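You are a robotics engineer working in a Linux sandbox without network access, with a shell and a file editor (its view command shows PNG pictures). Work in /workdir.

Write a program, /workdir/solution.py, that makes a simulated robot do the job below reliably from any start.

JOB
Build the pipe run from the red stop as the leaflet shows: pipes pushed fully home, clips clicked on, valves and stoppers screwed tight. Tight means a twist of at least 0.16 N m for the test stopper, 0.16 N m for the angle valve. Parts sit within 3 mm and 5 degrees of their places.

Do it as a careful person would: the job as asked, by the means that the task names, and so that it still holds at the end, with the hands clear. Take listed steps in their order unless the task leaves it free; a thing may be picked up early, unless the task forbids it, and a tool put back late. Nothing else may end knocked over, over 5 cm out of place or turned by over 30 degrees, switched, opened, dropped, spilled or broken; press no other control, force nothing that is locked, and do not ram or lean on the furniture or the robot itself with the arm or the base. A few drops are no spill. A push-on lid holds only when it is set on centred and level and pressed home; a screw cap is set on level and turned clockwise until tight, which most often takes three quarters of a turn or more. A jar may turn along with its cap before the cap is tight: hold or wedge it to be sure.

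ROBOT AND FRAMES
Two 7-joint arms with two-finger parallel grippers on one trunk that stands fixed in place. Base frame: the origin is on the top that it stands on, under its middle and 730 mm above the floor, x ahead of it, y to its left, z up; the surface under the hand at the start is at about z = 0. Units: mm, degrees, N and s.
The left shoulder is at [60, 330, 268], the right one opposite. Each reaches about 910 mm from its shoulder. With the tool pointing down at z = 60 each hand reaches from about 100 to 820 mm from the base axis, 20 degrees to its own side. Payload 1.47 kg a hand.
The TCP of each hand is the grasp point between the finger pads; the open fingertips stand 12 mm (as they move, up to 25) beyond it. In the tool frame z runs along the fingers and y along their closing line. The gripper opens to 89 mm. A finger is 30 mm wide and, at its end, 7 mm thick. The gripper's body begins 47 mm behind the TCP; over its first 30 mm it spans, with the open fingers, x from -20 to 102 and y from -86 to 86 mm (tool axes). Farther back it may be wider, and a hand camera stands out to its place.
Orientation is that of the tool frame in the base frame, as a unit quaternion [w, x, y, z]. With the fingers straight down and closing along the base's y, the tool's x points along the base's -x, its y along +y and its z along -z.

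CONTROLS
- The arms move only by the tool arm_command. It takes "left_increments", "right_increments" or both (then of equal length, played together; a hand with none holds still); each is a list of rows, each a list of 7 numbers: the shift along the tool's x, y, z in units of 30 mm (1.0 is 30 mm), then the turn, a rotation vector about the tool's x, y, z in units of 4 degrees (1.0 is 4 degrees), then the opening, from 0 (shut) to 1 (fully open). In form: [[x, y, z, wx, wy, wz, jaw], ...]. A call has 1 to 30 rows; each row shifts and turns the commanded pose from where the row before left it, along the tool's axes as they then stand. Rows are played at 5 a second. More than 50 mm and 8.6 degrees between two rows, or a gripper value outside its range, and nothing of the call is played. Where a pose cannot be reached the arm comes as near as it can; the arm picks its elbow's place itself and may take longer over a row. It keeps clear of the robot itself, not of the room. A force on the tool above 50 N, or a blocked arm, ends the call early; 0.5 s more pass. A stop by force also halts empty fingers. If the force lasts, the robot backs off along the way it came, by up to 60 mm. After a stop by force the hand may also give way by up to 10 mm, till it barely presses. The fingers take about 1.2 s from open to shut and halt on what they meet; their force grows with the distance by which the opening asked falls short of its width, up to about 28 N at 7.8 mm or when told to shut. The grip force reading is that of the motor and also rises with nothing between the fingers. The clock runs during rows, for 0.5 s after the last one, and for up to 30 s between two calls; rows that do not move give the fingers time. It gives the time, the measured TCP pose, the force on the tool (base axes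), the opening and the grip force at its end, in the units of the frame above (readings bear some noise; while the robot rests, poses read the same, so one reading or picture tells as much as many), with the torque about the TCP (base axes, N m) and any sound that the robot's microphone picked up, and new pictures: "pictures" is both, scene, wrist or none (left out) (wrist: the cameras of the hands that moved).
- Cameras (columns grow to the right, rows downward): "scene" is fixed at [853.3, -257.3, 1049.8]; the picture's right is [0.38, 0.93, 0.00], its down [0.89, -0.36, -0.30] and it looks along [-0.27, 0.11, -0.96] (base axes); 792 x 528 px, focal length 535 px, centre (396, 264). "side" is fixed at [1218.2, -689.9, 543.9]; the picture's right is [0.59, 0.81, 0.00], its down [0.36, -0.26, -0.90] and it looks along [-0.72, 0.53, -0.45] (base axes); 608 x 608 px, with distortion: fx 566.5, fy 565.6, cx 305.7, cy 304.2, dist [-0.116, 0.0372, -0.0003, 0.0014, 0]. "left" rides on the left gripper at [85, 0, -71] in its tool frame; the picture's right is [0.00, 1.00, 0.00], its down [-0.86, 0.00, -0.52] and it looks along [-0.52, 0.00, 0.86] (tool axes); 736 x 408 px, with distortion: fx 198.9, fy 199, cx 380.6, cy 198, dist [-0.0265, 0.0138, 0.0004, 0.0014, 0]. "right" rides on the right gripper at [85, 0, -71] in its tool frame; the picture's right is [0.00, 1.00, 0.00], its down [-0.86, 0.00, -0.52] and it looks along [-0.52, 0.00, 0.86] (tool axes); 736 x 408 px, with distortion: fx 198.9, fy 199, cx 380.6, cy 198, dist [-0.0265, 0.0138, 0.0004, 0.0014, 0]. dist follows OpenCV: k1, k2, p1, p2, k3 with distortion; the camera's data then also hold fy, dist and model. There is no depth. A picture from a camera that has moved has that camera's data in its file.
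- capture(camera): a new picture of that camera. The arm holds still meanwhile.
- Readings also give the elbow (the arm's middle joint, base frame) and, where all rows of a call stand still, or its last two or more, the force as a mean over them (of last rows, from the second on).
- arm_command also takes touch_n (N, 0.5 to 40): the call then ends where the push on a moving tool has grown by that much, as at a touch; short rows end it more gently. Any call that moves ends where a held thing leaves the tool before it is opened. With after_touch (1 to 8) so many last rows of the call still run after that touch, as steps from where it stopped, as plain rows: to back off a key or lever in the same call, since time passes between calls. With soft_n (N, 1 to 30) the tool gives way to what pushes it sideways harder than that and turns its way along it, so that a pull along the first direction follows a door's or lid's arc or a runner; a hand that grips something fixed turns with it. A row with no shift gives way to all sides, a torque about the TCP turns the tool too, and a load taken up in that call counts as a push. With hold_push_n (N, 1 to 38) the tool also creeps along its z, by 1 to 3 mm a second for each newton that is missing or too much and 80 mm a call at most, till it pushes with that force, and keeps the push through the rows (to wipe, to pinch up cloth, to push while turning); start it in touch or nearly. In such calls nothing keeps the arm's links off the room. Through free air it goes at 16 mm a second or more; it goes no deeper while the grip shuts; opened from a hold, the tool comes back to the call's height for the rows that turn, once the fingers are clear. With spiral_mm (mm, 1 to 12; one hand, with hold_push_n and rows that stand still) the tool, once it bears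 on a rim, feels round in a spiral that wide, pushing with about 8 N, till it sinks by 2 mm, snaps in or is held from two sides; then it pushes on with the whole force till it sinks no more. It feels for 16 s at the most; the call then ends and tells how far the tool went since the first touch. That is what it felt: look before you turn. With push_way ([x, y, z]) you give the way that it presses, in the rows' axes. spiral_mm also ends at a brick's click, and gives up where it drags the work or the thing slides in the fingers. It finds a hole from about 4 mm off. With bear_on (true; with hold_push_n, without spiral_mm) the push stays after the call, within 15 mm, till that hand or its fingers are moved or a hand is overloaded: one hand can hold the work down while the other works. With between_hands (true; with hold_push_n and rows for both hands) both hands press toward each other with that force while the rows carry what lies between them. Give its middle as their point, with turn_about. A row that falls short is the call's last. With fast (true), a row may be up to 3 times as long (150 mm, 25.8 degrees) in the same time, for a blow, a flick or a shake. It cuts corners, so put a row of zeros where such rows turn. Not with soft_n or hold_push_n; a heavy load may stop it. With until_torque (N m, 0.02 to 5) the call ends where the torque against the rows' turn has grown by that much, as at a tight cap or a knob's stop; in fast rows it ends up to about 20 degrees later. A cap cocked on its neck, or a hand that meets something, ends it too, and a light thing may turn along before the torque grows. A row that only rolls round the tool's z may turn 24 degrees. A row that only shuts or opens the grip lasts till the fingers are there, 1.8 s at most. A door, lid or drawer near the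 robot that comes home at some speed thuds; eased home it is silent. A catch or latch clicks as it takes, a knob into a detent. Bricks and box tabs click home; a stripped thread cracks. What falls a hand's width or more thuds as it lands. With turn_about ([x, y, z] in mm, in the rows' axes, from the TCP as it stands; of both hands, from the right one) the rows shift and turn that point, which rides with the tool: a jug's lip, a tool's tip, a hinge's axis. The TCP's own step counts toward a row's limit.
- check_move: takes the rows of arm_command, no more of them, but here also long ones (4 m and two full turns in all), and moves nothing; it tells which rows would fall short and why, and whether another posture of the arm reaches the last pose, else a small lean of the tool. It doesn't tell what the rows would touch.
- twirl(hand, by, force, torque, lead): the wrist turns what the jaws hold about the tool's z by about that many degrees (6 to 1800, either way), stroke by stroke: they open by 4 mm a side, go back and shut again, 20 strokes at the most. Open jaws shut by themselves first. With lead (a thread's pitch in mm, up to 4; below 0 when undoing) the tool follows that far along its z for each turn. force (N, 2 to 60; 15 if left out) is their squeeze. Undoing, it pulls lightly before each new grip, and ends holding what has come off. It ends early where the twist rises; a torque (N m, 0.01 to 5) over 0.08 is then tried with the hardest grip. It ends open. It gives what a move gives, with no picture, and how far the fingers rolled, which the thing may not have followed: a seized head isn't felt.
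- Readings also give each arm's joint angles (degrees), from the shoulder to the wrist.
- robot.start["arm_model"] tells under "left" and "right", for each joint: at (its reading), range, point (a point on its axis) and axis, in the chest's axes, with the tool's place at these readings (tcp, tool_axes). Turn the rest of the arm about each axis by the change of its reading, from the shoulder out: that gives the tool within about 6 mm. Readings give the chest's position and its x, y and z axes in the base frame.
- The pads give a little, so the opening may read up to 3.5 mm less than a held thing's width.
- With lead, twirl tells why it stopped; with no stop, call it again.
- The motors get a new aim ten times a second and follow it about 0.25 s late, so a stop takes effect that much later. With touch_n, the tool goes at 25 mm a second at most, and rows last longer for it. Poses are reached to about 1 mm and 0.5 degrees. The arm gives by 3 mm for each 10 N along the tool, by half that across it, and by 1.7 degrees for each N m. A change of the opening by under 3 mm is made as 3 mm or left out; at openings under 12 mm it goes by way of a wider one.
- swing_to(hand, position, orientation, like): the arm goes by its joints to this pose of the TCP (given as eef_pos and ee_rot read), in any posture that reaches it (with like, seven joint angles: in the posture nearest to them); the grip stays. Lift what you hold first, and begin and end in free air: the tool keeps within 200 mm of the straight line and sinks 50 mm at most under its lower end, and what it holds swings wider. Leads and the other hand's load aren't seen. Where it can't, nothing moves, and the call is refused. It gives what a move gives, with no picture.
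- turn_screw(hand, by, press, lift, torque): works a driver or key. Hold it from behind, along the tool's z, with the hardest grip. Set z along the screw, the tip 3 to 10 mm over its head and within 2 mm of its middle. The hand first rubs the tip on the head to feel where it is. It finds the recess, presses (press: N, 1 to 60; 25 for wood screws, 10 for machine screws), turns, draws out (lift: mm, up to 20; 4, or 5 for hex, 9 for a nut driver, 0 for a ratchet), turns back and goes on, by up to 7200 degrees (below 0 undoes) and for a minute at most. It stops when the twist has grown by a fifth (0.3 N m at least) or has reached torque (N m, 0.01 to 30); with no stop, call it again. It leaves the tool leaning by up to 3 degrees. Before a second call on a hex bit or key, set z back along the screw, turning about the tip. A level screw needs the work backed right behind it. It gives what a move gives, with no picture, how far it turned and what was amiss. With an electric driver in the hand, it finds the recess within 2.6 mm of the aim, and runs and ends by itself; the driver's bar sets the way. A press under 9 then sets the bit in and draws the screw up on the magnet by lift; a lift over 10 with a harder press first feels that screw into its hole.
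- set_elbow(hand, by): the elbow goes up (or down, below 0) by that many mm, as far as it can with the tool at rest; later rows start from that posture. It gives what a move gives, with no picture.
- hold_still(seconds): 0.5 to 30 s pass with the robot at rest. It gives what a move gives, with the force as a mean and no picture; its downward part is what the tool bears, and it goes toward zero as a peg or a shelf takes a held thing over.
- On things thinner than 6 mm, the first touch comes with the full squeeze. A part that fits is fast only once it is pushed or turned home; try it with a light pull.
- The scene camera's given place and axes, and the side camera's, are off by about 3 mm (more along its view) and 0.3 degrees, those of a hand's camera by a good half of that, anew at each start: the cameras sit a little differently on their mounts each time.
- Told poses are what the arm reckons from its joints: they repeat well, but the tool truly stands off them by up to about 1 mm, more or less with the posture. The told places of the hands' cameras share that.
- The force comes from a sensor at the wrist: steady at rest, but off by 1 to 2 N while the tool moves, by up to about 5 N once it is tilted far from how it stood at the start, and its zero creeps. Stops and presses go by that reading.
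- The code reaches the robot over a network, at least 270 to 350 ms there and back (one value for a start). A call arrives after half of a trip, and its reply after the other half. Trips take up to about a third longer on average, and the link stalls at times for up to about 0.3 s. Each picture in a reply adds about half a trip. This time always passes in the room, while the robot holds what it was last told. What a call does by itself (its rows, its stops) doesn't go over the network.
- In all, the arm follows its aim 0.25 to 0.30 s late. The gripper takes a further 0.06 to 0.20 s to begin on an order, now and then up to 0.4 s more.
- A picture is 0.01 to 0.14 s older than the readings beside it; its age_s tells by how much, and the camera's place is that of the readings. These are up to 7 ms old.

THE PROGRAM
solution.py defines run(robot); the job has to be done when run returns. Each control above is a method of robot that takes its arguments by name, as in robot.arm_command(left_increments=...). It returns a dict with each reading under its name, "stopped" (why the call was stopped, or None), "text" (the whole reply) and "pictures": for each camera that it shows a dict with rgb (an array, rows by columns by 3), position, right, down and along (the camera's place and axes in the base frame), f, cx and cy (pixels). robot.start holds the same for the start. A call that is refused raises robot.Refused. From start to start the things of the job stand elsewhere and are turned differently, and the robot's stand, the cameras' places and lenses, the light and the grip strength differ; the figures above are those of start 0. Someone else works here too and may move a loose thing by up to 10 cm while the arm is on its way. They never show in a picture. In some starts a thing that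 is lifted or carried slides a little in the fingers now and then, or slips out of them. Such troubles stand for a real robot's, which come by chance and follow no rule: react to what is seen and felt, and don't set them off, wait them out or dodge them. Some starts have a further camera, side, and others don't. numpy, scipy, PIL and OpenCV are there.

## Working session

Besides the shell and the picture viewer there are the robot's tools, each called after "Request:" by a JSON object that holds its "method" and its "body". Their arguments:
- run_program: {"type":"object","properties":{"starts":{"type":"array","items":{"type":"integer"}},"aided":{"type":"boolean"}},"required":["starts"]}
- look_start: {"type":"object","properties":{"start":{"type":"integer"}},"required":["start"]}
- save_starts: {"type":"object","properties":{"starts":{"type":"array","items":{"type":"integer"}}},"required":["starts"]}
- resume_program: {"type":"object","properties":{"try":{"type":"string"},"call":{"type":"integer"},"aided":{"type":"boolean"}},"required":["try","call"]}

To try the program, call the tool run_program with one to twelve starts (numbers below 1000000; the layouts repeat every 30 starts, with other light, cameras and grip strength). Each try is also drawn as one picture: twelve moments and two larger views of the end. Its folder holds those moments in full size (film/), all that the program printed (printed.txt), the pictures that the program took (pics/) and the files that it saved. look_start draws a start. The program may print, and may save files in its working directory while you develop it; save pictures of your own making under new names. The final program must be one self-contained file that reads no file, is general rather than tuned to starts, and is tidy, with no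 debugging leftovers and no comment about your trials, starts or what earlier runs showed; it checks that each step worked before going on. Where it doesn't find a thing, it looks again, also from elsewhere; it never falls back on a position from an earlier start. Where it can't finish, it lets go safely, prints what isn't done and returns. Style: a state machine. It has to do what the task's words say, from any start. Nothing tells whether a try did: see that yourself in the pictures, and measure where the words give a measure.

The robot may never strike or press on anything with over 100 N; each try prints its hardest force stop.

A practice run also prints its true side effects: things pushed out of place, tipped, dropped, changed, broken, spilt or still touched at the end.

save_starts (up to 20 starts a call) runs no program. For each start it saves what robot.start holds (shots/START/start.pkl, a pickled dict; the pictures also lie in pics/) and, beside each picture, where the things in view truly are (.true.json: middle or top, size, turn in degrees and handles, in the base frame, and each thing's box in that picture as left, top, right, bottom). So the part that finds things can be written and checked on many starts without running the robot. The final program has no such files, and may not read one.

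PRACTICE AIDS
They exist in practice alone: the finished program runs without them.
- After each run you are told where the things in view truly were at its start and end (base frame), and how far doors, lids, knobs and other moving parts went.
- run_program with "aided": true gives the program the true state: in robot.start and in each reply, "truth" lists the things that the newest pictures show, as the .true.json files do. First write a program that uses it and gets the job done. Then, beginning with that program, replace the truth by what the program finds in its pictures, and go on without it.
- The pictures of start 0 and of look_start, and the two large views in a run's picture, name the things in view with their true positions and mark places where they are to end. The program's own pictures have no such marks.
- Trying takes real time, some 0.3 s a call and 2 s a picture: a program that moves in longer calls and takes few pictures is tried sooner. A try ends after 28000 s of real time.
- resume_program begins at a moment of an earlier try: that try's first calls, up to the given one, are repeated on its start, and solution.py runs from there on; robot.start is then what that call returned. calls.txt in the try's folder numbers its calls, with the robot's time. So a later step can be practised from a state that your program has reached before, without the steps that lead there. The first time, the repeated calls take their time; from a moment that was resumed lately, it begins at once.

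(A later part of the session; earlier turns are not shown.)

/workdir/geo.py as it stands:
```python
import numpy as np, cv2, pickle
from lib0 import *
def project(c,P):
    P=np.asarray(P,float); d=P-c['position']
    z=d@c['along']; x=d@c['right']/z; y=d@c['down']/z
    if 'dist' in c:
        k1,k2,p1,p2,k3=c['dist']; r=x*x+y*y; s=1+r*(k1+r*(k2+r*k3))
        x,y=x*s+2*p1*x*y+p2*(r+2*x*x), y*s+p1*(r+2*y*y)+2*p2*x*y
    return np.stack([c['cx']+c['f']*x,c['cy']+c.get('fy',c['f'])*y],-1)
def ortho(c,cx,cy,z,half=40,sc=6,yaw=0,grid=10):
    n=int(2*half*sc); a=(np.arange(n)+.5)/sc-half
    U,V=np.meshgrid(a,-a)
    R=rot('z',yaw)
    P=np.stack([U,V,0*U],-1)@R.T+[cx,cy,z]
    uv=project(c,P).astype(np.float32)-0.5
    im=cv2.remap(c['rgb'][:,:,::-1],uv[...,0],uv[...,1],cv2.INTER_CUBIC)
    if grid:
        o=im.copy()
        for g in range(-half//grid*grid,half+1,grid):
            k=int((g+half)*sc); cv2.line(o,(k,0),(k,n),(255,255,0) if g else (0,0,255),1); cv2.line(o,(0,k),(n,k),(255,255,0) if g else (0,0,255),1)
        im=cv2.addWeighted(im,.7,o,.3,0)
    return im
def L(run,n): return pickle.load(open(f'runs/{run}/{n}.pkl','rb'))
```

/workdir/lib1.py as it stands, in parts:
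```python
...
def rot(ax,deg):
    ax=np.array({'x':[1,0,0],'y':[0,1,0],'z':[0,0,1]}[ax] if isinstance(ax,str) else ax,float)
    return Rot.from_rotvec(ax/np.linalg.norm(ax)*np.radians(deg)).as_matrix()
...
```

Request:
{"method": "run_program", "body": {"starts": [1], "aided": true}}

```text
start 1: the program ran to its end; ended at 74 s after 57 calls; force stops 0; side effects: run board is still touched; picture: runs/006_start1/film.png
truly, at the start (base frame, mm): brass elbow middle [388.0, -320.0, 35.0], turned -129.0 degrees; copper pipe middle [560.0, -155.0, 27.0], turned 90.0 degrees; brass tee middle [609.0, -393.0, 35.0], turned 14.0 degrees; copper pipe middle [560.0, -20.0, 27.0], turned 90.0 degrees; brass tee middle [684.0, 224.0, 35.0], turned 72.0 degrees; copper pipe middle [560.0, 115.0, 27.0], turned 90.0 degrees; brass elbow middle [398.0, 259.0, 35.0], turned -71.0 degrees; pipe clip middle [697.0, -86.0, 20.0], turned -72.0 degrees; pipe clip middle [644.0, 131.0, 20.0], turned 122.0 degrees; pipe clip middle [516.0, 272.0, 20.0], turned 43.0 degrees; test stopper middle [658.0, -278.0, 26.0], turned 117.0 degrees; angle valve middle [698.0, -152.0, 25.0], turned 23.0 degrees; angle valve middle [524.0, 356.0, 25.0], turned 72.0 degrees; test stopper middle [671.0, -10.0, 26.0], turned 33.0 degrees; leaflet middle [222.0, -22.0, 133.0], turned 93.0 degrees; mounting rail middle [465.0, -20.0, 23.0], turned 90.0 degrees
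truly, at the end (base frame, mm): brass elbow middle [388.0, -320.0, 35.0], turned -129.0 degrees; copper pipe middle [560.0, -155.0, 27.0], turned 90.0 degrees; brass tee middle [609.0, -393.0, 35.0], turned 14.0 degrees; copper pipe middle [560.0, -20.0, 27.0], turned 90.0 degrees; brass tee middle [684.0, 224.0, 35.0], turned 72.0 degrees; copper pipe middle [560.0, 115.0, 27.0], turned 90.0 degrees; brass elbow middle [398.0, 259.0, 35.0], turned -71.0 degrees; pipe clip middle [697.0, -86.0, 20.0], turned -72.0 degrees; pipe clip middle [644.0, 131.0, 20.0], turned 122.0 degrees; pipe clip middle [516.0, 272.0, 20.0], turned 43.0 degrees; test stopper middle [658.0, -278.0, 26.0], turned 117.0 degrees; angle valve middle [698.0, -152.0, 25.0], turned 23.0 degrees; angle valve middle [524.0, 356.0, 25.0], turned 72.0 degrees; test stopper middle [671.0, -10.0, 26.0], turned 33.0 degrees; mounting rail middle [465.0, -20.0, 23.0], turned 90.0 degrees; pipe run job board middle [535.0, -20.0, 14.0], turned 90.0 degrees
tool changed by as much as was asked; the commanded pose now lies on the row's line, as far along as the tool got
r still [ 499.6 -320.2   36.4] -> [ 499.7 -320.3   36.4] a0.0 F [0.1, -0.1, 0.2] M [0.01, 0.02, 0.0] gap 40.0 J [  31   16  -29  135   16   32 -100] t 53.4 
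r go [ 500. -320.   45.] -> [ 499.3 -320.3   45.3] a0.0 F [0.0, 0.0, 0.2] M [0.0, 0.01, 0.0] gap 40.0 J [ 31  15 -29 135  14  33 -99] t 54.4 
r grip [ 500. -320.   45.] -> [ 499.6 -319.5   44.9] a0.3 F [0.1, 0.1, 0.1] M [-0.02, 0.01, -0.01] gap 29.9 J [ 32  15 -30 135  14  33 -98] t 55.7 
r go [ 500. -320.   15.] -> [ 499.6 -319.9   37. ] a0.3 F [0.1, -0.3, 0.5] M [0.0, 0.03, 0.0] gap 29.9 J [ 31  16 -29 135  15  32 -99] t 58.7 stopped in row 6 (right hand): the force on the tool changed by as much as was asked; the commanded pose now lies on the row's line, as far along as the tool got
r still [ 499.6 -319.9   37. ] -> [ 499.7 -319.8   37. ] a0.0 F [0.2, 0.0, 0.3] M [0.01, 0.02, 0.0] gap 29.9 J [ 31  16 -29 135  15  32 -99] t 60.1 
r go [ 500. -320.   45.] -> [ 500.  -319.6   45.4] a0.0 F [0.1, -0.1, 0.2] M [0.01, 0.02, -0.01] gap 29.9 J [ 31  15 -29 135  14  33 -98] t 61.1 
r grip [ 500. -320.   45.] -> [ 500.2 -319.7   45.3] a0.0 F [0.3, 0.0, -0.1] M [0.0, 0.05, 0.0] gap 14.8 J [ 31  15 -29 135  14  33 -98] t 62.6 
r go [ 500. -320.   15.] -> [ 500.5 -319.6   37.5] a0.0 F [0.2, 0.2, 0.8] M [-0.01, 0.05, 0.0] gap 14.8 J [ 31  16 -28 135  15  32 -99] t 65.7 stopped in row 6 (right hand): the force on the tool changed by as much as was asked; the commanded pose now lies on the row's line, as far along as the tool got
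r still [ 500.5 -319.6   37.5] -> [ 500.5 -319.5   37.5] a0.0 F [0.0, 0.0, 0.3] M [-0.02, 0.01, 0.0] gap 14.8 J [ 31  16 -28 135  15  32 -99] t 67.1 
r go [ 500. -320.   45.] -> [ 500. -320.   45.] a0.0 F [0.3, -0.1, -0.1] M [0.02, 0.04, 0.0] gap 14.8 J [ 31  15 -29 135  13  33 -98] t 68.3 
r grip [ 500. -320.   45.] -> [ 500.1 -320.1   45. ] a0.0 F [0.2, 0.0, -0.1] M [0.01, 0.03, 0.0] gap 0.0 J [ 31  15 -29 135  13  33 -98] t 69.7 
r go [ 500. -320.   15.] -> [ 499.6 -320.8   36.6] a0.0 F [0.0, 0.2, 0.3] M [-0.02, 0.01, 0.0] gap 0.0 J [ 30  16 -28 135  15  32 -99] t 72.9 stopped in row 6 (right hand): the force on the tool changed by as much as was asked; the commanded pose now lies on the row's line, as far along as the tool got
r still [ 499.6 -320.8   36.6] -> [ 499.6 -320.7   36.6] a0.0 F [0.3, 0.0, 0.2] M [-0.03, 0.06, 0.0] gap 0.0 J [ 30  16 -28 135  15  32 -99] t 74.2
```

```bash
cd /workdir; cat runs/$(ls runs | tail -1)/printed.txt | cut -c1-330
```

```text
l go [400. 450. 350.] -> [399.8 450.1 349.7] a0.3 F [-0.1, -0.4, -0.6] M [0.04, -0.03, 0.0] gap 88.9 J [  43  -36  -44  118  -25   90 -114] t 2.4 
r go [ 450. -300.  250.] -> [ 450.1 -300.   250.3] a0.4 F [-0.1, 0.0, 0.1] M [0.0, -0.01, 0.0] gap 88.9 J [ 34 -18 -27 129  -8  67 -78] t 5.7 
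r still [ 450. -300.  250.] -> [ 450.1 -299.8  250.7] a0.3 F [0.1, 0.1, 0.1] M [-0.01, 0.02, 0.0] gap 88.9 J [ 34 -18 -27 129  -8  67 -78] t 7.0 
r still [ 450. -300.  250.] -> [ 450.1 -299.7  250.7] a0.3 F [0.3, 0.0, 0.2] M [0.0, 0.06, 0.0] gap 88.9 J [ 34 -18 -27 129  -8  67 -78] t 8.3 
r still [ 450. -300.  250.] -> [ 450.1 -299.7  250.7] a0.3 F [0.2, 0.2, 0.1] M [-0.03, 0.03, 0.0] gap 88.9 J [ 34 -18 -27 129  -8  67 -78] t 9.7 
r go [ 500. -320.   80.] -> [ 500.1 -320.2   80.5] a0.2 F [0.0, 0.1, 0.4] M [-0.01, 0.01, 0.0] gap 88.9 J [ 32  10 -31 134   8  38 -95] t 12.0 
r still [ 500. -320.   80.] -> [ 500.2 -320.1   80.7] a0.3 F [-0.1, -0.1, 0.3] M [0.01, -0.01, 0.0] gap 88.9 J [ 32  10 -31 134   8  38 -95] t 13.3 
r go [ 500.3 -320.    80. ] -> [ 500.2 -320.1   80.7] a0.3 F [0.3, -0.2, 0.5] M [0.04, 0.05, 0.0] gap 88.9 J [ 32  10 -31 134   8  38 -95] t 14.4 
r still [ 500.3 -320.    80. ] -> [ 500.2 -320.1   80.7] a0.3 F [0.2, 0.1, 0.5] M [-0.01, 0.03, 0.0] gap 88.9 J [ 32  10 -31 134   8  38 -95] t 15.7 
r go [ 500.6 -320.    80. ] -> [ 500.2 -320.1   80.7] a0.3 F [0.0, 0.1, 0.2] M [-0.02, 0.0, 0.0] gap 88.9 J [ 32  10 -31 134   8  38 -95] t 16.8 
r still [ 500.6 -320.    80. ] -> [ 500.2 -320.1   80.7] a0.3 F [0.1, -0.1, 0.4] M [0.02, 0.02, 0.0] gap 88.9 J [ 32  10 -31 134   8  38 -95] t 18.1 
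r go [ 500.6 -319.5   80. ] -> [ 501.5 -319.8   80.7] a0.3 F [0.1, 0.0, 0.3] M [0.0, 0.02, 0.0] gap 88.9 J [ 32  10 -31 134   8  38 -95] t 19.2 
r still [ 500.6 -319.5   80. ] -> [ 501.4 -319.8   80.7] a0.3 F [-0.1, 0.1, 0.3] M [-0.02, -0.01, 0.0] gap 88.9 J [ 32  10 -31 134   8  38 -95] t 20.5 
r go [ 500.6 -319.5   79.5] -> [ 501.4 -319.8   80.7] a0.3 F [0.1, 0.0, 0.4] M [0.0, 0.02, 0.0] gap 88.9 J [ 32  10 -31 134   8  38 -95] t 21.6 
r still [ 500.6 -319.5   79.5] -> [ 501.4 -319.8   80.7] a0.3 F [-0.1, 0.0, 0.2] M [0.0, -0.01, 0.0] gap 88.9 J [ 32  10 -31 134   8  38 -95] t 22.9 
r go [ 500. -320.   45.] -> [ 499.8 -320.3   45.8] a0.2 F [0.2, -0.4, 0.6] M [0.07, 0.04, 0.0] gap 88.9 J [  33   15  -31  135   15   33 -100] t 24.0 
r grip [ 500. -320.   45.] -> [ 500.1 -320.1   45.8] a0.3 F [0.1, 0.0, 0.3] M [0.0, 0.02, 0.0] gap 88.9 J [  33   15  -31  135   15   33 -100] t 25.1 
r go [ 500. -320.   15.] -> [ 500.6 -320.4   24.3] a0.3 F [-0.4, 0.1, 1.2] M [0.01, -0.02, 0.0] gap 88.9 J [  31   19  -28  134   18   30 -102] t 29.6 stopped in row 13 (right hand): the force on the tool changed by as much as was asked; the commanded pose now lies on the row's line, as far along as the tool got
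r still [ 500.6 -320.4   24.3] -> [ 500.6 -320.4   24.3] a0.0 F [-0.2, 0.1, 0.8] M [0.01, -0.02, 0.01] gap 88.9 J [  31   19  -28  134   18   30 -102] t 31.1 
r go [ 500. -320.   45.] -> [ 499.  -319.5   45.4] a0.0 F [0.2, 0.0, 0.2] M [0.0, 0.04, 0.0] gap 88.9 J [ 32  15 -30 135  14  33 -99] t 32.3 
r grip [ 500. -320.   45.] -> [ 499.1 -319.6   45.3] a0.0 F [0.3, 0.1, 0.0] M [0.0, 0.05, 0.0] gap 69.8 J [ 32  15 -30 135  14  33 -99] t 34.0 
r go [ 500. -320.   15.] -> [ 499.6 -319.4   31. ] a0.0 F [-0.9, 0.2, 1.7] M [-0.03, -0.03, -0.01] gap 69.8 J [  31   18  -29  135   17   31 -101] t 37.8 stopped in row 10 (right hand): the force on the tool changed by as much as was asked; the commanded pose now lies on the row's line, as far along as the tool got
r still [ 499.6 -319.4   31. ] -> [ 499.7 -319.4   31. ] a0.0 F [-0.7, 0.0, 1.4] M [0.01, -0.03, -0.01] gap 69.8 J [  31   18  -29  135   17   31 -101] t 39.2 
r go [ 500. -320.   45.] -> [ 499.8 -320.6   44.8] a0.0 F [-0.1, 0.1, 0.0] M [-0.01, -0.01, 0.0] gap 69.8 J [ 32  15 -30 135  14  33 -99] t 40.2 
r grip [ 500. -320.   45.] -> [ 500.  -320.4   44.7] a0.0 F [-0.1, 0.1, 0.2] M [-0.01, -0.01, 0.0] gap 50.0 J [ 32  15 -30 135  14  33 -99] t 41.7 
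r go [ 500. -320.   15.] -> [ 500.5 -320.    35. ] a0.0 F [-0.2, 0.2, 0.8] M [-0.01, -0.02, 0.0] gap 50.0 J [  31   17  -29  135   16   32 -100] t 45.1 stopped in row 7 (right hand): the force on the tool changed by as much as was asked; the commanded pose now lies on the row's line, as far along as the tool got
r still [ 500.5 -320.    35. ] -> [ 500.5 -320.    35. ] a0.0 F [-0.2, 0.2, 0.6] M [0.01, -0.02, 0.0] gap 50.0 J [  31   17  -29  135   16   32 -100] t 46.4 
r go [ 500. -320.   45.] -> [ 499.2 -320.5   44.7] a0.0 F [0.2, 0.0, 0.2] M [0.01, 0.03, 0.0] gap 50.0 J [ 32  15 -30 135  14  33 -99] t 47.5 
r grip [ 500. -320.   45.] -> [ 499.4 -320.5   44.8] a0.0 F [0.1, -0.3, 0.2] M [0.05, 0.01, 0.0] gap 40.0 J [ 32  15 -30 135  14  33 -99] t 48.8 
r go [ 500. -320.   15.] -> [ 499.6 -320.2   36.4] a0.0 F [-0.2, 0.0, 0.6] M [0.02, 0.0, 0.0] gap 40.0 J [  31   16  -29  135   15   32 -100] t 52.0 stopped in row 6 (right hand): the force on the tool changed by as much as was asked; the commanded pose now lies on the row's line, as far along as the tool got
r still [ 499.6 -320.2   36.4] -> [ 499.7 -320.3   36.4] a0.0 F [0.1, -0.1, 0.2] M [0.01, 0.02, 0.0] gap 40.0 J [  31   16  -29  135   16   32 -100] t 53.4 
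r go [ 500. -320.   45.] -> [ 499.3 -320.3   45.3] a0.0 F [0.0, 0.0, 0.2] M [0.0, 0.01, 0.0] gap 40.0 J [ 31  15 -29 135  14  33 -99] t 54.4 
r grip [ 500. -320.   45.] -> [ 499.6 -319.5   44.9] a0.3 F [0.1, 0.1, 0.1] M [-0.02, 0.01, -0.01] gap 29.9 J [ 32  15 -30 135  14  33 -98] t 55.7 
r go [ 500. -320.   15.] -> [ 499.6 -319.9   37. ] a0.3 F [0.1, -0.3, 0.5] M [0.0, 0.03, 0.0] gap 29.9 J [ 31  16 -29 135  15  32 -99] t 58.7 stopped in row 6 (right hand): the force on the tool changed by as much as was asked; the commanded pose now lies on the row's line, as far along as the tool got
r still [ 499.6 -319.9   37. ] -> [ 499.7 -319.8   37. ] a0.0 F [0.2, 0.0, 0.3] M [0.01, 0.02, 0.0] gap 29.9 J [ 31  16 -29 135  15  32 -99] t 60.1 
r go [ 500. -320.   45.] -> [ 500.  -319.6   45.4] a0.0 F [0.1, -0.1, 0.2] M [0.01, 0.02, -0.01] gap 29.9 J [ 31  15 -29 135  14  33 -98] t 61.1 
r grip [ 500. -320.   45.] -> [ 500.2 -319.7   45.3] a0.0 F [0.3, 0.0, -0.1] M [0.0, 0.05, 0.0] gap 14.8 J [ 31  15 -29 135  14  33 -98] t 62.6 
r go [ 500. -320.   15.] -> [ 500.5 -319.6   37.5] a0.0 F [0.2, 0.2, 0.8] M [-0.01, 0.05, 0.0] gap 14.8 J [ 31  16 -28 135  15  32 -99] t 65.7 stopped in row 6 (right hand): the force on the tool changed by as much as was asked; the commanded pose now lies on the row's line, as far along as the tool got
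r still [ 500.5 -319.6   37.5] -> [ 500.5 -319.5   37.5] a0.0 F [0.0, 0.0, 0.3] M [-0.02, 0.01, 0.0] gap 14.8 J [ 31  16 -28 135  15  32 -99] t 67.1 
r go [ 500. -320.   45.] -> [ 500. -320.   45.] a0.0 F [0.3, -0.1, -0.1] M [0.02, 0.04, 0.0] gap 14.8 J [ 31  15 -29 135  13  33 -98] t 68.3 
r grip [ 500. -320.   45.] -> [ 500.1 -320.1   45. ] a0.0 F [0.2, 0.0, -0.1] M [0.01, 0.03, 0.0] gap 0.0 J [ 31  15 -29 135  13  33 -98] t 69.7 
r go [ 500. -320.   15.] -> [ 499.6 -320.8   36.6] a0.0 F [0.0, 0.2, 0.3] M [-0.02, 0.01, 0.0] gap 0.0 J [ 30  16 -28 135  15  32 -99] t 72.9 stopped in row 6 (right hand): the force on the tool changed by as much as was asked; the commanded pose now lies on the row's line, as far along as the tool got
r still [ 499.6 -320.8   36.6] -> [ 499.6 -320.7   36.6] a0.0 F [0.3, 0.0, 0.2] M [-0.03, 0.06, 0.0] gap 0.0 J [ 30  16 -28 135  15  32 -99] t 74.2 
```

```bash
cd /workdir; cat > /tmp/d.py <<'E'
import sys; sys.path.insert(0,'/workdir')
from geo import *
r='006_start1'
a=[L(r,f'jaw{j}_right')['rgb'][:,:,::-1] for j in (89,50,30,0)]
s=[]
for j in (89,50,30,0):
    c=L(r,f'jaw{j}_side'); u,v=project(c,[500,-320,90]).astype(int)
    s.append(cv2.resize(c['rgb'][v-80:v+60,u-61:u+62,::-1],(368,420),interpolation=cv2.INTER_CUBIC))
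cv2.imwrite('v/a.png',np.vstack([np.hstack(a[:2]),np.hstack(a[2:]),np.hstack(s)]))
E
python3 /tmp/d.py
```

```text
(no output)
```

View /workdir/v/a.png

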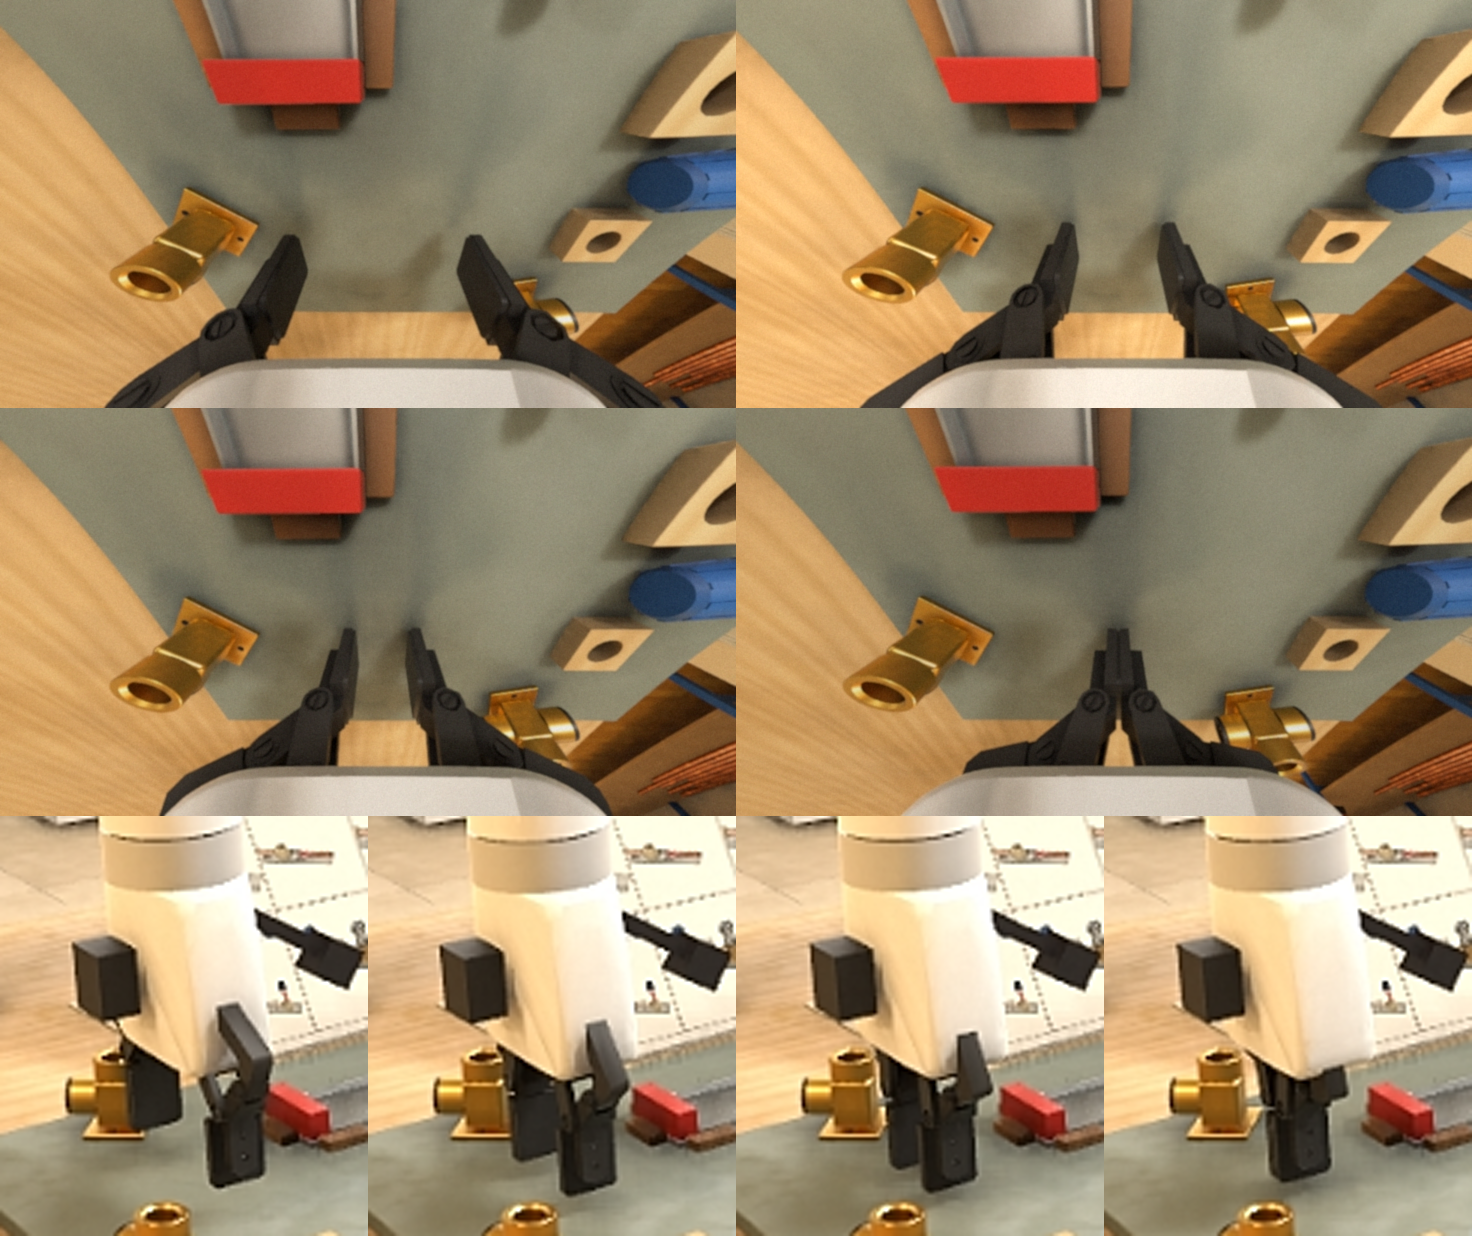

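```bash
cd /workdir; cat > mdl.py <<'E'
import numpy as np, cv2
from geo import *
AX={'z':np.eye(3),'x':np.array([[0,0,1.],[1,0,0],[0,1,0]]),'y':np.array([[0,1.,0],[0,0,1],[1,0,0]])}
class Prism:
    def __init__(s,outline,lo,hi,axis='z',at=(0,0,0),smooth=False):
        o=np.array(outline,float); n=len(o); F=AX[axis]; at=np.array(at,float)
        e=np.roll(o,-1,0)-o; N=np.c_[e[:,1],-e[:,0],np.zeros(n)]; N/=np.linalg.norm(N,axis=1)[:,None]
        a=np.c_[o,np.full(n,lo)]; b=np.c_[o,np.full(n,hi)]; up=np.tile([0,0,1.],(n,1))
        A=np.vstack([a,b,a]); B=np.vstack([np.roll(a,-1,0),np.roll(b,-1,0),b])
        n1=np.vstack([N,N,N]); n2=np.vstack([-up,up,np.roll(N,1,0)]); sharp=np.r_[np.ones(2*n,bool),np.full(n,not smooth)]
        Ln=np.linalg.norm(B-A,axis=1); k=np.maximum(1,np.round(Ln/1.5)).astype(int); i=np.repeat(np.arange(3*n),k)
        t=np.concatenate([(np.arange(m)+.5)/m for m in k])
        s.P=(A[i]+(B-A)[i]*t[:,None])@F.T+at; s.T=((B-A)/Ln[:,None])[i]@F.T; s.n1=n1[i]@F.T; s.n2=n2[i]@F.T; s.sharp=sharp[i]
        s.N=np.vstack([N,[[0,0,-1],[0,0,1]]])@F.T; s.D=np.einsum('ij,ij->i',s.N,np.vstack([a,a[:1],b[:1]])@F.T+at)
        s.V=np.vstack([a,b])@F.T+at
    def span(s,P,d,shrink):
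        den=d@s.N.T; num=s.D-shrink-P@s.N.T; den=np.where(np.abs(den)<1e-9,1e-9,den); t=num/den
        return np.where(den<0,t,-np.inf).max(1),np.where(den>0,t,np.inf).min(1)
def box(x0,x1,y0,y1,z0,z1): return Prism([(x0,y0),(x1,y0),(x1,y1),(x0,y1)],z0,z1)
def cyl(r,lo,hi,axis='z',at=(0,0,0),n=36,ph=0):
    a=(np.arange(n)+ph)*2*np.pi/n
    return Prism(np.c_[np.cos(a),np.sin(a)]*r,lo,hi,axis,at,n>8)
class Model:
    def __init__(s,solids):
        s.solids=solids
        for k in('P','T','n1','n2','sharp','V'): setattr(s,k,np.concatenate([getattr(o,k) for o in solids]))
    def edges(s,eye):
        v=eye-s.P; f1=np.einsum('ij,ij->i',s.n1,v)>0; f2=np.einsum('ij,ij->i',s.n2,v)>0
        k=(f1^f2)|(f1&f2&s.sharp)
        P,T,v,rim=s.P[k],s.T[k],v[k],(f1^f2)[k]; v=v/np.linalg.norm(v,axis=1)[:,None]
        out=np.cross(T,v); out/=np.linalg.norm(out,axis=1)[:,None]+1e-9; out*=np.sign(np.einsum('ij,ij->i',out,s.n1[k]+s.n2[k]))[:,None]
        seen=np.ones(len(P),bool); outer=rim.copy()
        for o in s.solids:
            a,b=o.span(P,v,0.1); seen&=~((b>a)&(b>0))
            a,b=o.span(P+out*0.6,v,0); outer&=~(b>a)
        return P[seen],T[seen],out[seen],outer[seen]
def draw(c,M,R,t,sc=6,half=65,ctr=None):
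    P,T,o,outer=M.edges(R.T@(c['position']-t)); uv=project(c,P@R.T+t)
    m=(uv.min(0)+uv.max(0))/2 if ctr is None else project(c,ctr)
    A=np.array([[sc,0,sc*(half-m[0]+.5)-.5],[0,sc,sc*(half-m[1]+.5)-.5]])
    im=cv2.warpAffine(c['rgb'][:,:,::-1],A,(int(2*half*sc),int(2*half*sc)),flags=cv2.INTER_CUBIC)
    for p,ou in zip((uv-m+half)*sc-.5,outer): cv2.circle(im,(int(p[0]*16),int(p[1]*16)),18,(0,255,0) if ou else (255,0,255),-1,cv2.LINE_AA,4)
    return im
def sample(im,uv):
    uv=(uv-0.5).astype(np.float32); sh=uv.shape[:-1]
    if uv.ndim==2: uv=uv[None]
    return cv2.remap(im,uv[...,0],uv[...,1],cv2.INTER_LINEAR,borderMode=cv2.BORDER_REPLICATE).reshape(*sh,-1)
def score(c,M,R,t):
    if 'lab' not in c: c['lab']=cv2.cvtColor(cv2.GaussianBlur(c['rgb'].astype(np.float32)/255,(0,0),.6),cv2.COLOR_RGB2Lab)
    P,T,o,outer=M.edges(R.T@(c['position']-t)); W=P@R.T+t; uv=project(c,W); tg=project(c,W+T@R.T*.5)-uv
    w=np.linalg.norm(tg,axis=1); n=np.c_[tg[:,1],-tg[:,0]]/w[:,None]
    g=np.linalg.norm(sample(c['lab'],uv+n*.6)-sample(c['lab'],uv-n*.6),axis=1)
    return (np.sqrt(g)*w).sum(),w.sum()
E
cat > /tmp/e.py <<'E'
import sys; sys.path.insert(0,'/workdir')
from mdl import *
from scipy.optimize import minimize
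r='005_start1'
def fitshape(build,par,views,steps,rounds=4,fixed=()):
    def f(p):
        M,R,t=build(p); tot=0;W=0
        for i,c in enumerate(views):
            c=dict(c) if 'lab' in c else c
            if 'lab' not in c: score(c,M,R,t); c=dict(c)
            c['position']=c['position']+c['right']*p[f'u{i}']+c['down']*p[f'v{i}']
            a,w=score(c,M,R,t); tot+=a;W+=w
        return tot/W
    for i in range(len(views)): par.setdefault(f'u{i}',0);par.setdefault(f'v{i}',0)
    keys=[k for k in par if k[0] in 'uv' and k[1:].isdigit()]
    for it in range(rounds):
        for k in keys+([k for k in par if k not in keys and k not in fixed] if it else []):
            d=np.array([-1.5,-1,-.6,-.3,0,.3,.6,1,1.5])*(1 if it<2 else .4)
            s=[f({**par,k:par[k]+x}) for x in d]; par[k]+=d[np.argmax(s)]
    print({k:round(float(v),1) for k,v in par.items()},f(par))
    M,R,t=build(par); ims=[]
    for i,c in enumerate(views):
        c=dict(c);c['position']=c['position']+c['right']*par[f'u{i}']+c['down']*par[f'v{i}']; ims.append(draw(c,M,R,t,3,65))
    return np.hstack(ims)
V=lambda n,vs=('0_85','0_45','-90_85','-90_45'):[L(r,f'{n}_{v}_right') for v in vs]
def fitting(p,tee):
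    s=[box(-18,18,-22,22,0,p['pt']),box(-p['b'],p['b'],-p['b'],p['b'],p['pt'],p['bh']),cyl(p['r'],p['bh'],46),cyl(p['ri'],45.9,46.02),cyl(p['sr'],-27 if tee else 0,27,'x',(0,0,p['h'])),cyl(p['sr2'],27,30,'x',(0,0,p['h']))]
    if tee:s.append(cyl(p['sr2'],-30,-27,'x',(0,0,p['h'])))
    return Model(s)
if __name__=='__main__':
  base=dict(pt=3,b=12,bh=34,r=13.5,ri=9,sr=11,sr2=10.5,h=22)
  a=fitshape(lambda p:(fitting(p,1),rot('z',p['yaw']),np.array([609,-393,12.])),dict(base,yaw=14),V('tee'),0)
  b=fitshape(lambda p:(fitting(p,0),rot('z',p['yaw']),np.array([388,-320,12.])-rot('z',-129)[:,0]*6),dict(base,yaw=-129),V('elbow'),0)
  cv2.imwrite('v/a.png',np.vstack([a,b]))
E
time python3 /tmp/e.py
```

```text
{'pt': 3.5, 'b': 9.9, 'bh': 34.5, 'r': 13.8, 'ri': 8.6, 'sr': 11.2, 'sr2': 11.3, 'h': 20.5, 'yaw': 13.7, 'u0': -1.4, 'v0': -0.2, 'u1': -0.7, 'v1': -0.2, 'u2': 0.0, 'v2': -0.6, 'u3': -0.2, 'v3': -1.2} 3.0844351402604113
{'pt': 3.3, 'b': 11.0, 'bh': 32.5, 'r': 13.7, 'ri': 8.7, 'sr': 10.9, 'sr2': 11.0, 'h': 20.6, 'yaw': -129.4, 'u0': -1.8, 'v0': -0.3, 'u1': -1.6, 'v1': -0.6, 'u2': -0.2, 'v2': -0.2, 'u3': -0.5, 'v3': -0.7} 2.9310134134261037
real	0m18.624s
user	0m17.947s
sys	0m0.214s
```

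View /workdir/v/a.png

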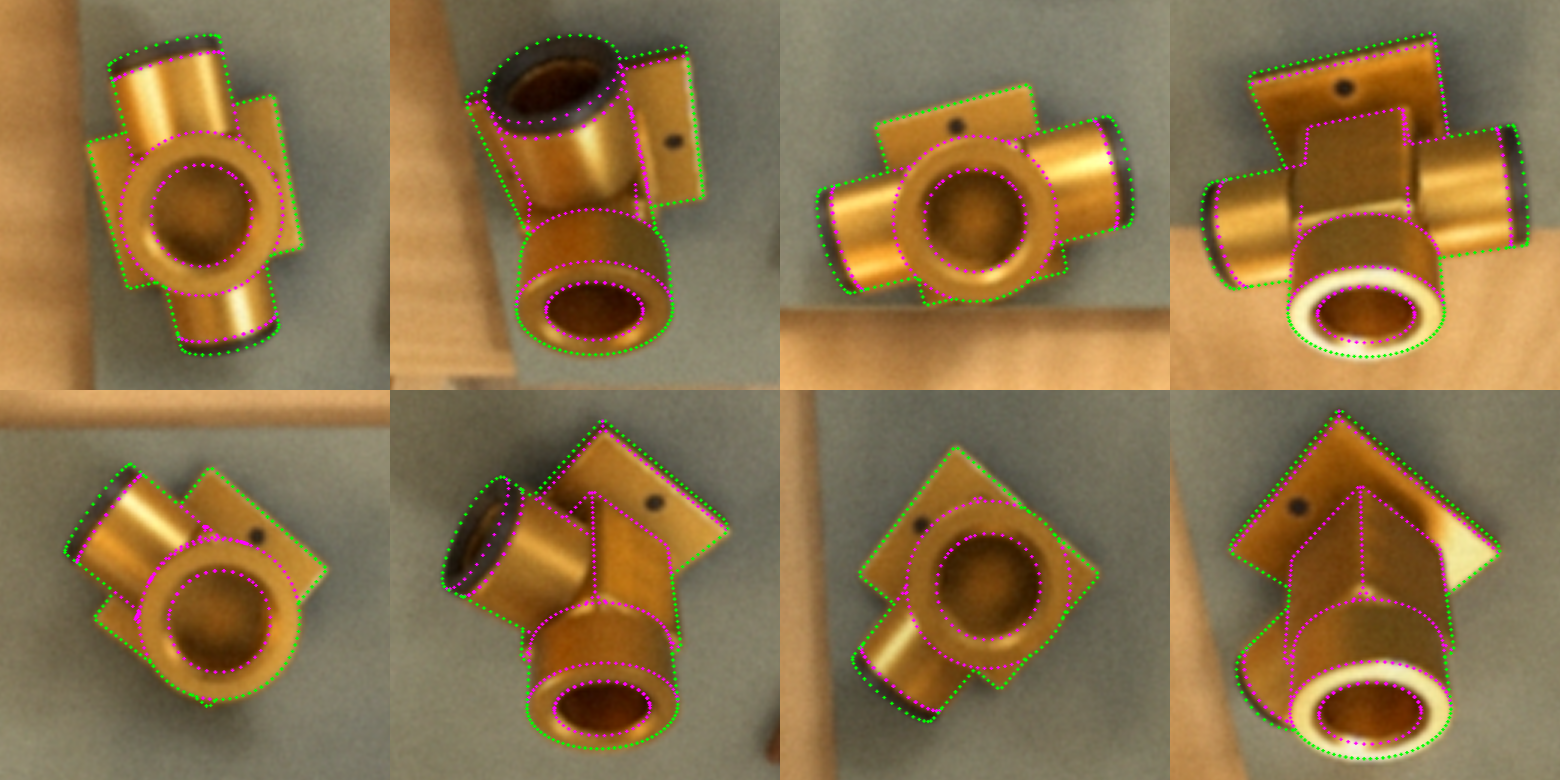

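```bash
cd /workdir; cat > /tmp/f.py <<'E'
import sys; sys.path.insert(0,'/tmp')
from e import *
def clip(p):
    w,g,h,b=21.5,p['g'],36,p['b']
    return Model([box(-8,8,-w,-g,0,h-b),box(-8,8,g,w,0,h-b),box(-8,8,-w,w,h-b,h)])
def cp(p):
    R=rot('z',p['yaw'])@rot('y',90); return clip(p),R,np.array([697,-86,20.])-R[:,2]*18
a=fitshape(cp,dict(g=8,b=8,yaw=108),V('clip'),0)
def seat(p):
    s=[box(-p['o'],p['o'],-30,30,0,p['f']),box(-p['o'],-p['i'],-30,30,0,p['h']),box(p['i'],p['o'],-30,30,0,p['h'])]
    for k in(-1,1): s.append(box(-p['i'],p['i'],k*p['rb']-p['rt'],k*p['rb']+p['rt'],p['f'],p['rh']))
    s.append(box(-p['sx'],p['sx'],-p['sy'],p['sy'],p['f'],p['sh']))
    return Model(s),np.eye(3),np.array([465,p['y'],12.])
b=fitshape(seat,dict(o=25.5,i=23,f=4,h=12,rb=10,rt=1,rh=8,sx=7,sy=4,sh=16,y=-148.5),V('seat'),0,5)
def red(p):
    s=[box(-p['o'],p['o'],0,40,0,p['f']),box(-p['o'],-p['i'],0,40,0,p['h']),box(p['i'],p['o'],0,40,0,p['h']),box(-27,27,-p['t'],0,0,22)]
    return Model(s),np.eye(3),np.array([465,-228,12.])
c=fitshape(red,dict(o=25.5,i=23,f=4,h=12,t=14),V('red'),0,5)
def valve(p):
    s=[cyl(p['tr'],0,p['t']),cyl(p['hr'],p['t'],p['hx'],n=6,ph=.5),cyl(p['br'],p['hx'],p['hd']),cyl(15,p['hd'],62),cyl(p['nr'],0,22,'y',(0,0,p['nz']))]
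    R=rot('z',p['yaw'])@rot('y',p['tilt'])@rot('z',p['roll'])
    return Model(s),R,np.array([p['x'],p['y'],26.])-R[:,2]*31
d=fitshape(valve,dict(tr=7.5,t=10,hr=15,hx=19,br=12,hd=50,nr=5,nz=33,yaw=-76,tilt=87,roll=-25,x=695,y=-152),V('valve',('0_45','-90_85','-90_45'))+V('clip',('0_85',)),0,8)
cv2.imwrite('v/a.png',np.vstack([a,b,c,d]))
E
time python3 /tmp/f.py
```

```text
{'g': 7.7, 'b': 8.3, 'yaw': 108.0, 'u0': -1.8, 'v0': 0.3, 'u1': 1.5, 'v1': -1.0, 'u2': -1.2, 'v2': -0.3, 'u3': -1.0, 'v3': 0.7} 1.5064547447799168
{'o': 23.4, 'i': 21.2, 'f': 3.7, 'h': 10.2, 'rb': 8.2, 'rt': 0.0, 'rh': 4.7, 'sx': 3.7, 'sy': 0.7, 'sh': 12.7, 'y': -151.8, 'u0': -1.8, 'v0': -1.2, 'u1': -1.5, 'v1': -2.1, 'u2': -0.8, 'v2': -3.6, 'u3': -0.8, 'v3': -0.8} nan
{'o': 25.1, 'i': 24.9, 'f': 4.7, 'h': 12.4, 't': 14.0, 'u0': -0.9, 'v0': 0.6, 'u1': -0.9, 'v1': 0.4, 'u2': 0.6, 'v2': -0.9, 'u3': 1.1, 'v3': -1.5} 2.7829056489800608
{'tr': 7.2, 't': 11.6, 'hr': 14.8, 'hx': 19.3, 'br': 11.8, 'hd': 47.1, 'nr': 4.1, 'nz': 34.1, 'yaw': -74.1, 'tilt': 87.0, 'roll': -22.6, 'x': 694.6, 'y': -152.0, 'u0': -0.7, 'v0': -1.0, 'u1': 0.2, 'v1': -0.8, 'u2': 0.1, 'v2': -1.0, 'u3': -0.3, 'v3': 0.2} 2.4683942928037323/workdir/mdl.py:7: RuntimeWarning: invalid value encountered in divide
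  e=np.roll(o,-1,0)-o; N=np.c_[e[:,1],-e[:,0],np.zeros(n)]; N/=np.linalg.norm(N,axis=1)[:,None]
/workdir/mdl.py:13: RuntimeWarning: invalid value encountered in divide
  s.P=(A[i]+(B-A)[i]*t[:,None])@F.T+at; s.T=((B-A)/Ln[:,None])[i]@F.T; s.n1=n1[i]@F.T; s.n2=n2[i]@F.T; s.sharp=sharp[i]

real	0m32.717s
user	0m31.419s
sys	0m0.225s
```

View /workdir/v/a.png

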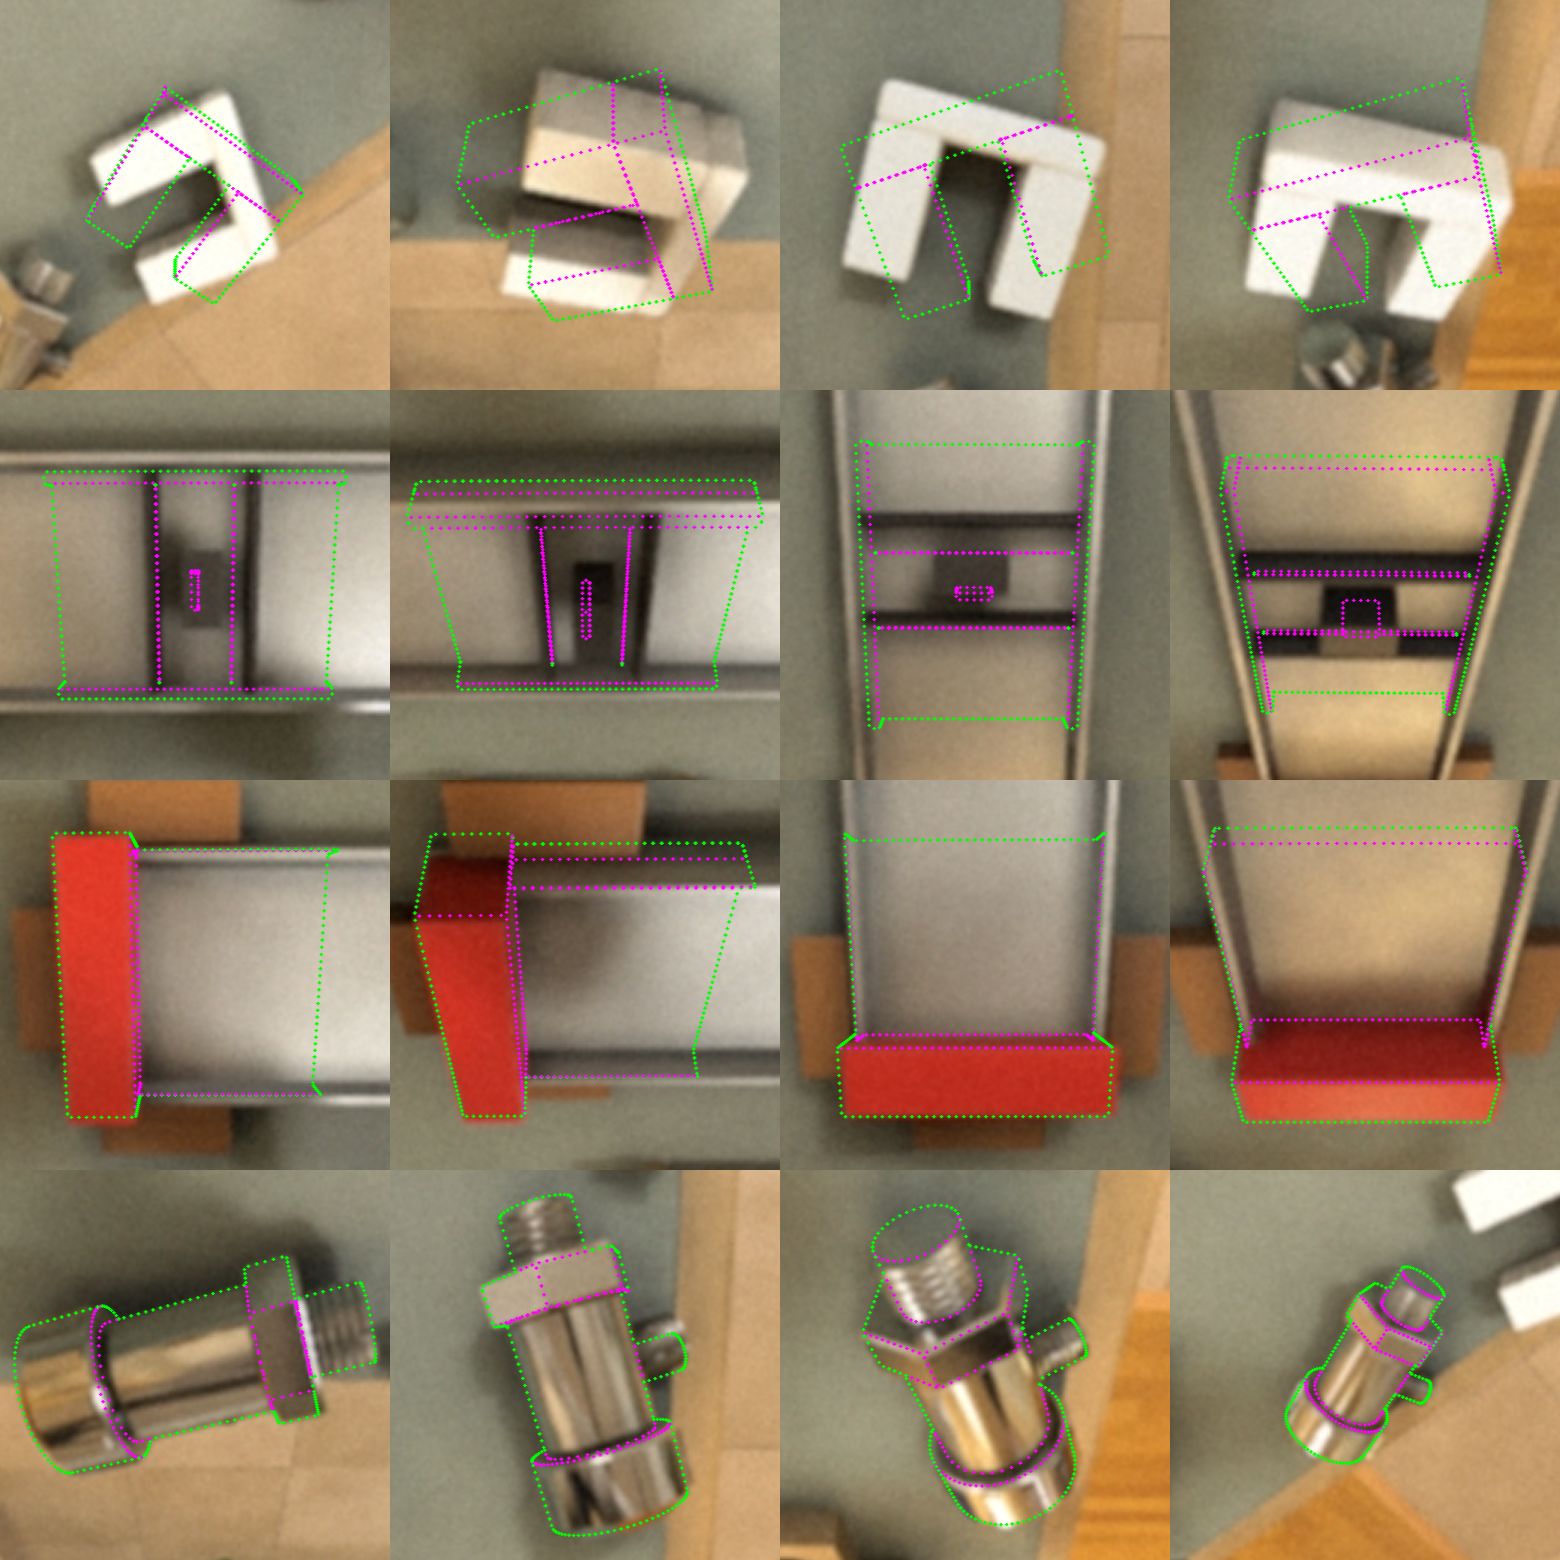

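```bash
cd /workdir; cat > /tmp/f.py <<'E'
import sys; sys.path.insert(0,'/tmp')
from e import *
def clip(p):
    w,g,h,b=21.5,p['g'],36,p['b']
    return Model([box(-8,8,-w,-g,0,h-b),box(-8,8,g,w,0,h-b),box(-8,8,-w,w,h-b,h)])
def cp(p):
    R=rot('z',p['yaw'])@rot('y',90); return clip(p),R,np.array([697,-86,20.])-R[:,2]*18
a=fitshape(cp,dict(g=8,b=8,yaw=74),V('clip'),0,5)
def seat(p):
    s=[box(-p['o'],p['o'],-30,30,0,p['f']),box(-p['o'],-p['i'],-30,30,0,p['h']),box(p['i'],p['o'],-30,30,0,p['h'])]
    for k in(-1,1): s.append(box(-p['i'],p['i'],k*p['rb']-p['rt'],k*p['rb']+p['rt'],p['f'],p['rh']))
    s.append(box(-p['sx'],p['sx'],-p['sy'],p['sy'],p['f'],p['sh']))
    return Model(s),np.eye(3),np.array([465,p['y'],12.])
M,R,t=seat(dict(o=27,i=25,f=4,h=12,rb=10,rt=1,rh=8,sx=7,sy=4,sh=16,y=-148.5))
ims=[]
for c,u,v in zip(V('seat'),(-.9,-.9,.6,.6),(.4,.4,-.9,-1)):
    c['position']=c['position']+c['right']*u+c['down']*v
    ims.append(draw(c,M,R,t,7.8,50))
cv2.imwrite('v/a.png',np.vstack([a,np.hstack(ims[:2]),np.hstack(ims[2:])]))
E
time python3 /tmp/f.py
```

```text
{'g': 8.4, 'b': 7.8, 'yaw': 74.6, 'u0': -0.7, 'v0': -0.1, 'u1': -0.9, 'v1': -0.2, 'u2': 0.0, 'v2': -0.9, 'u3': 0.4, 'v3': -1.5} 3.2519196988019536
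real	0m3.569s
user	0m3.341s
sys	0m0.195s
```

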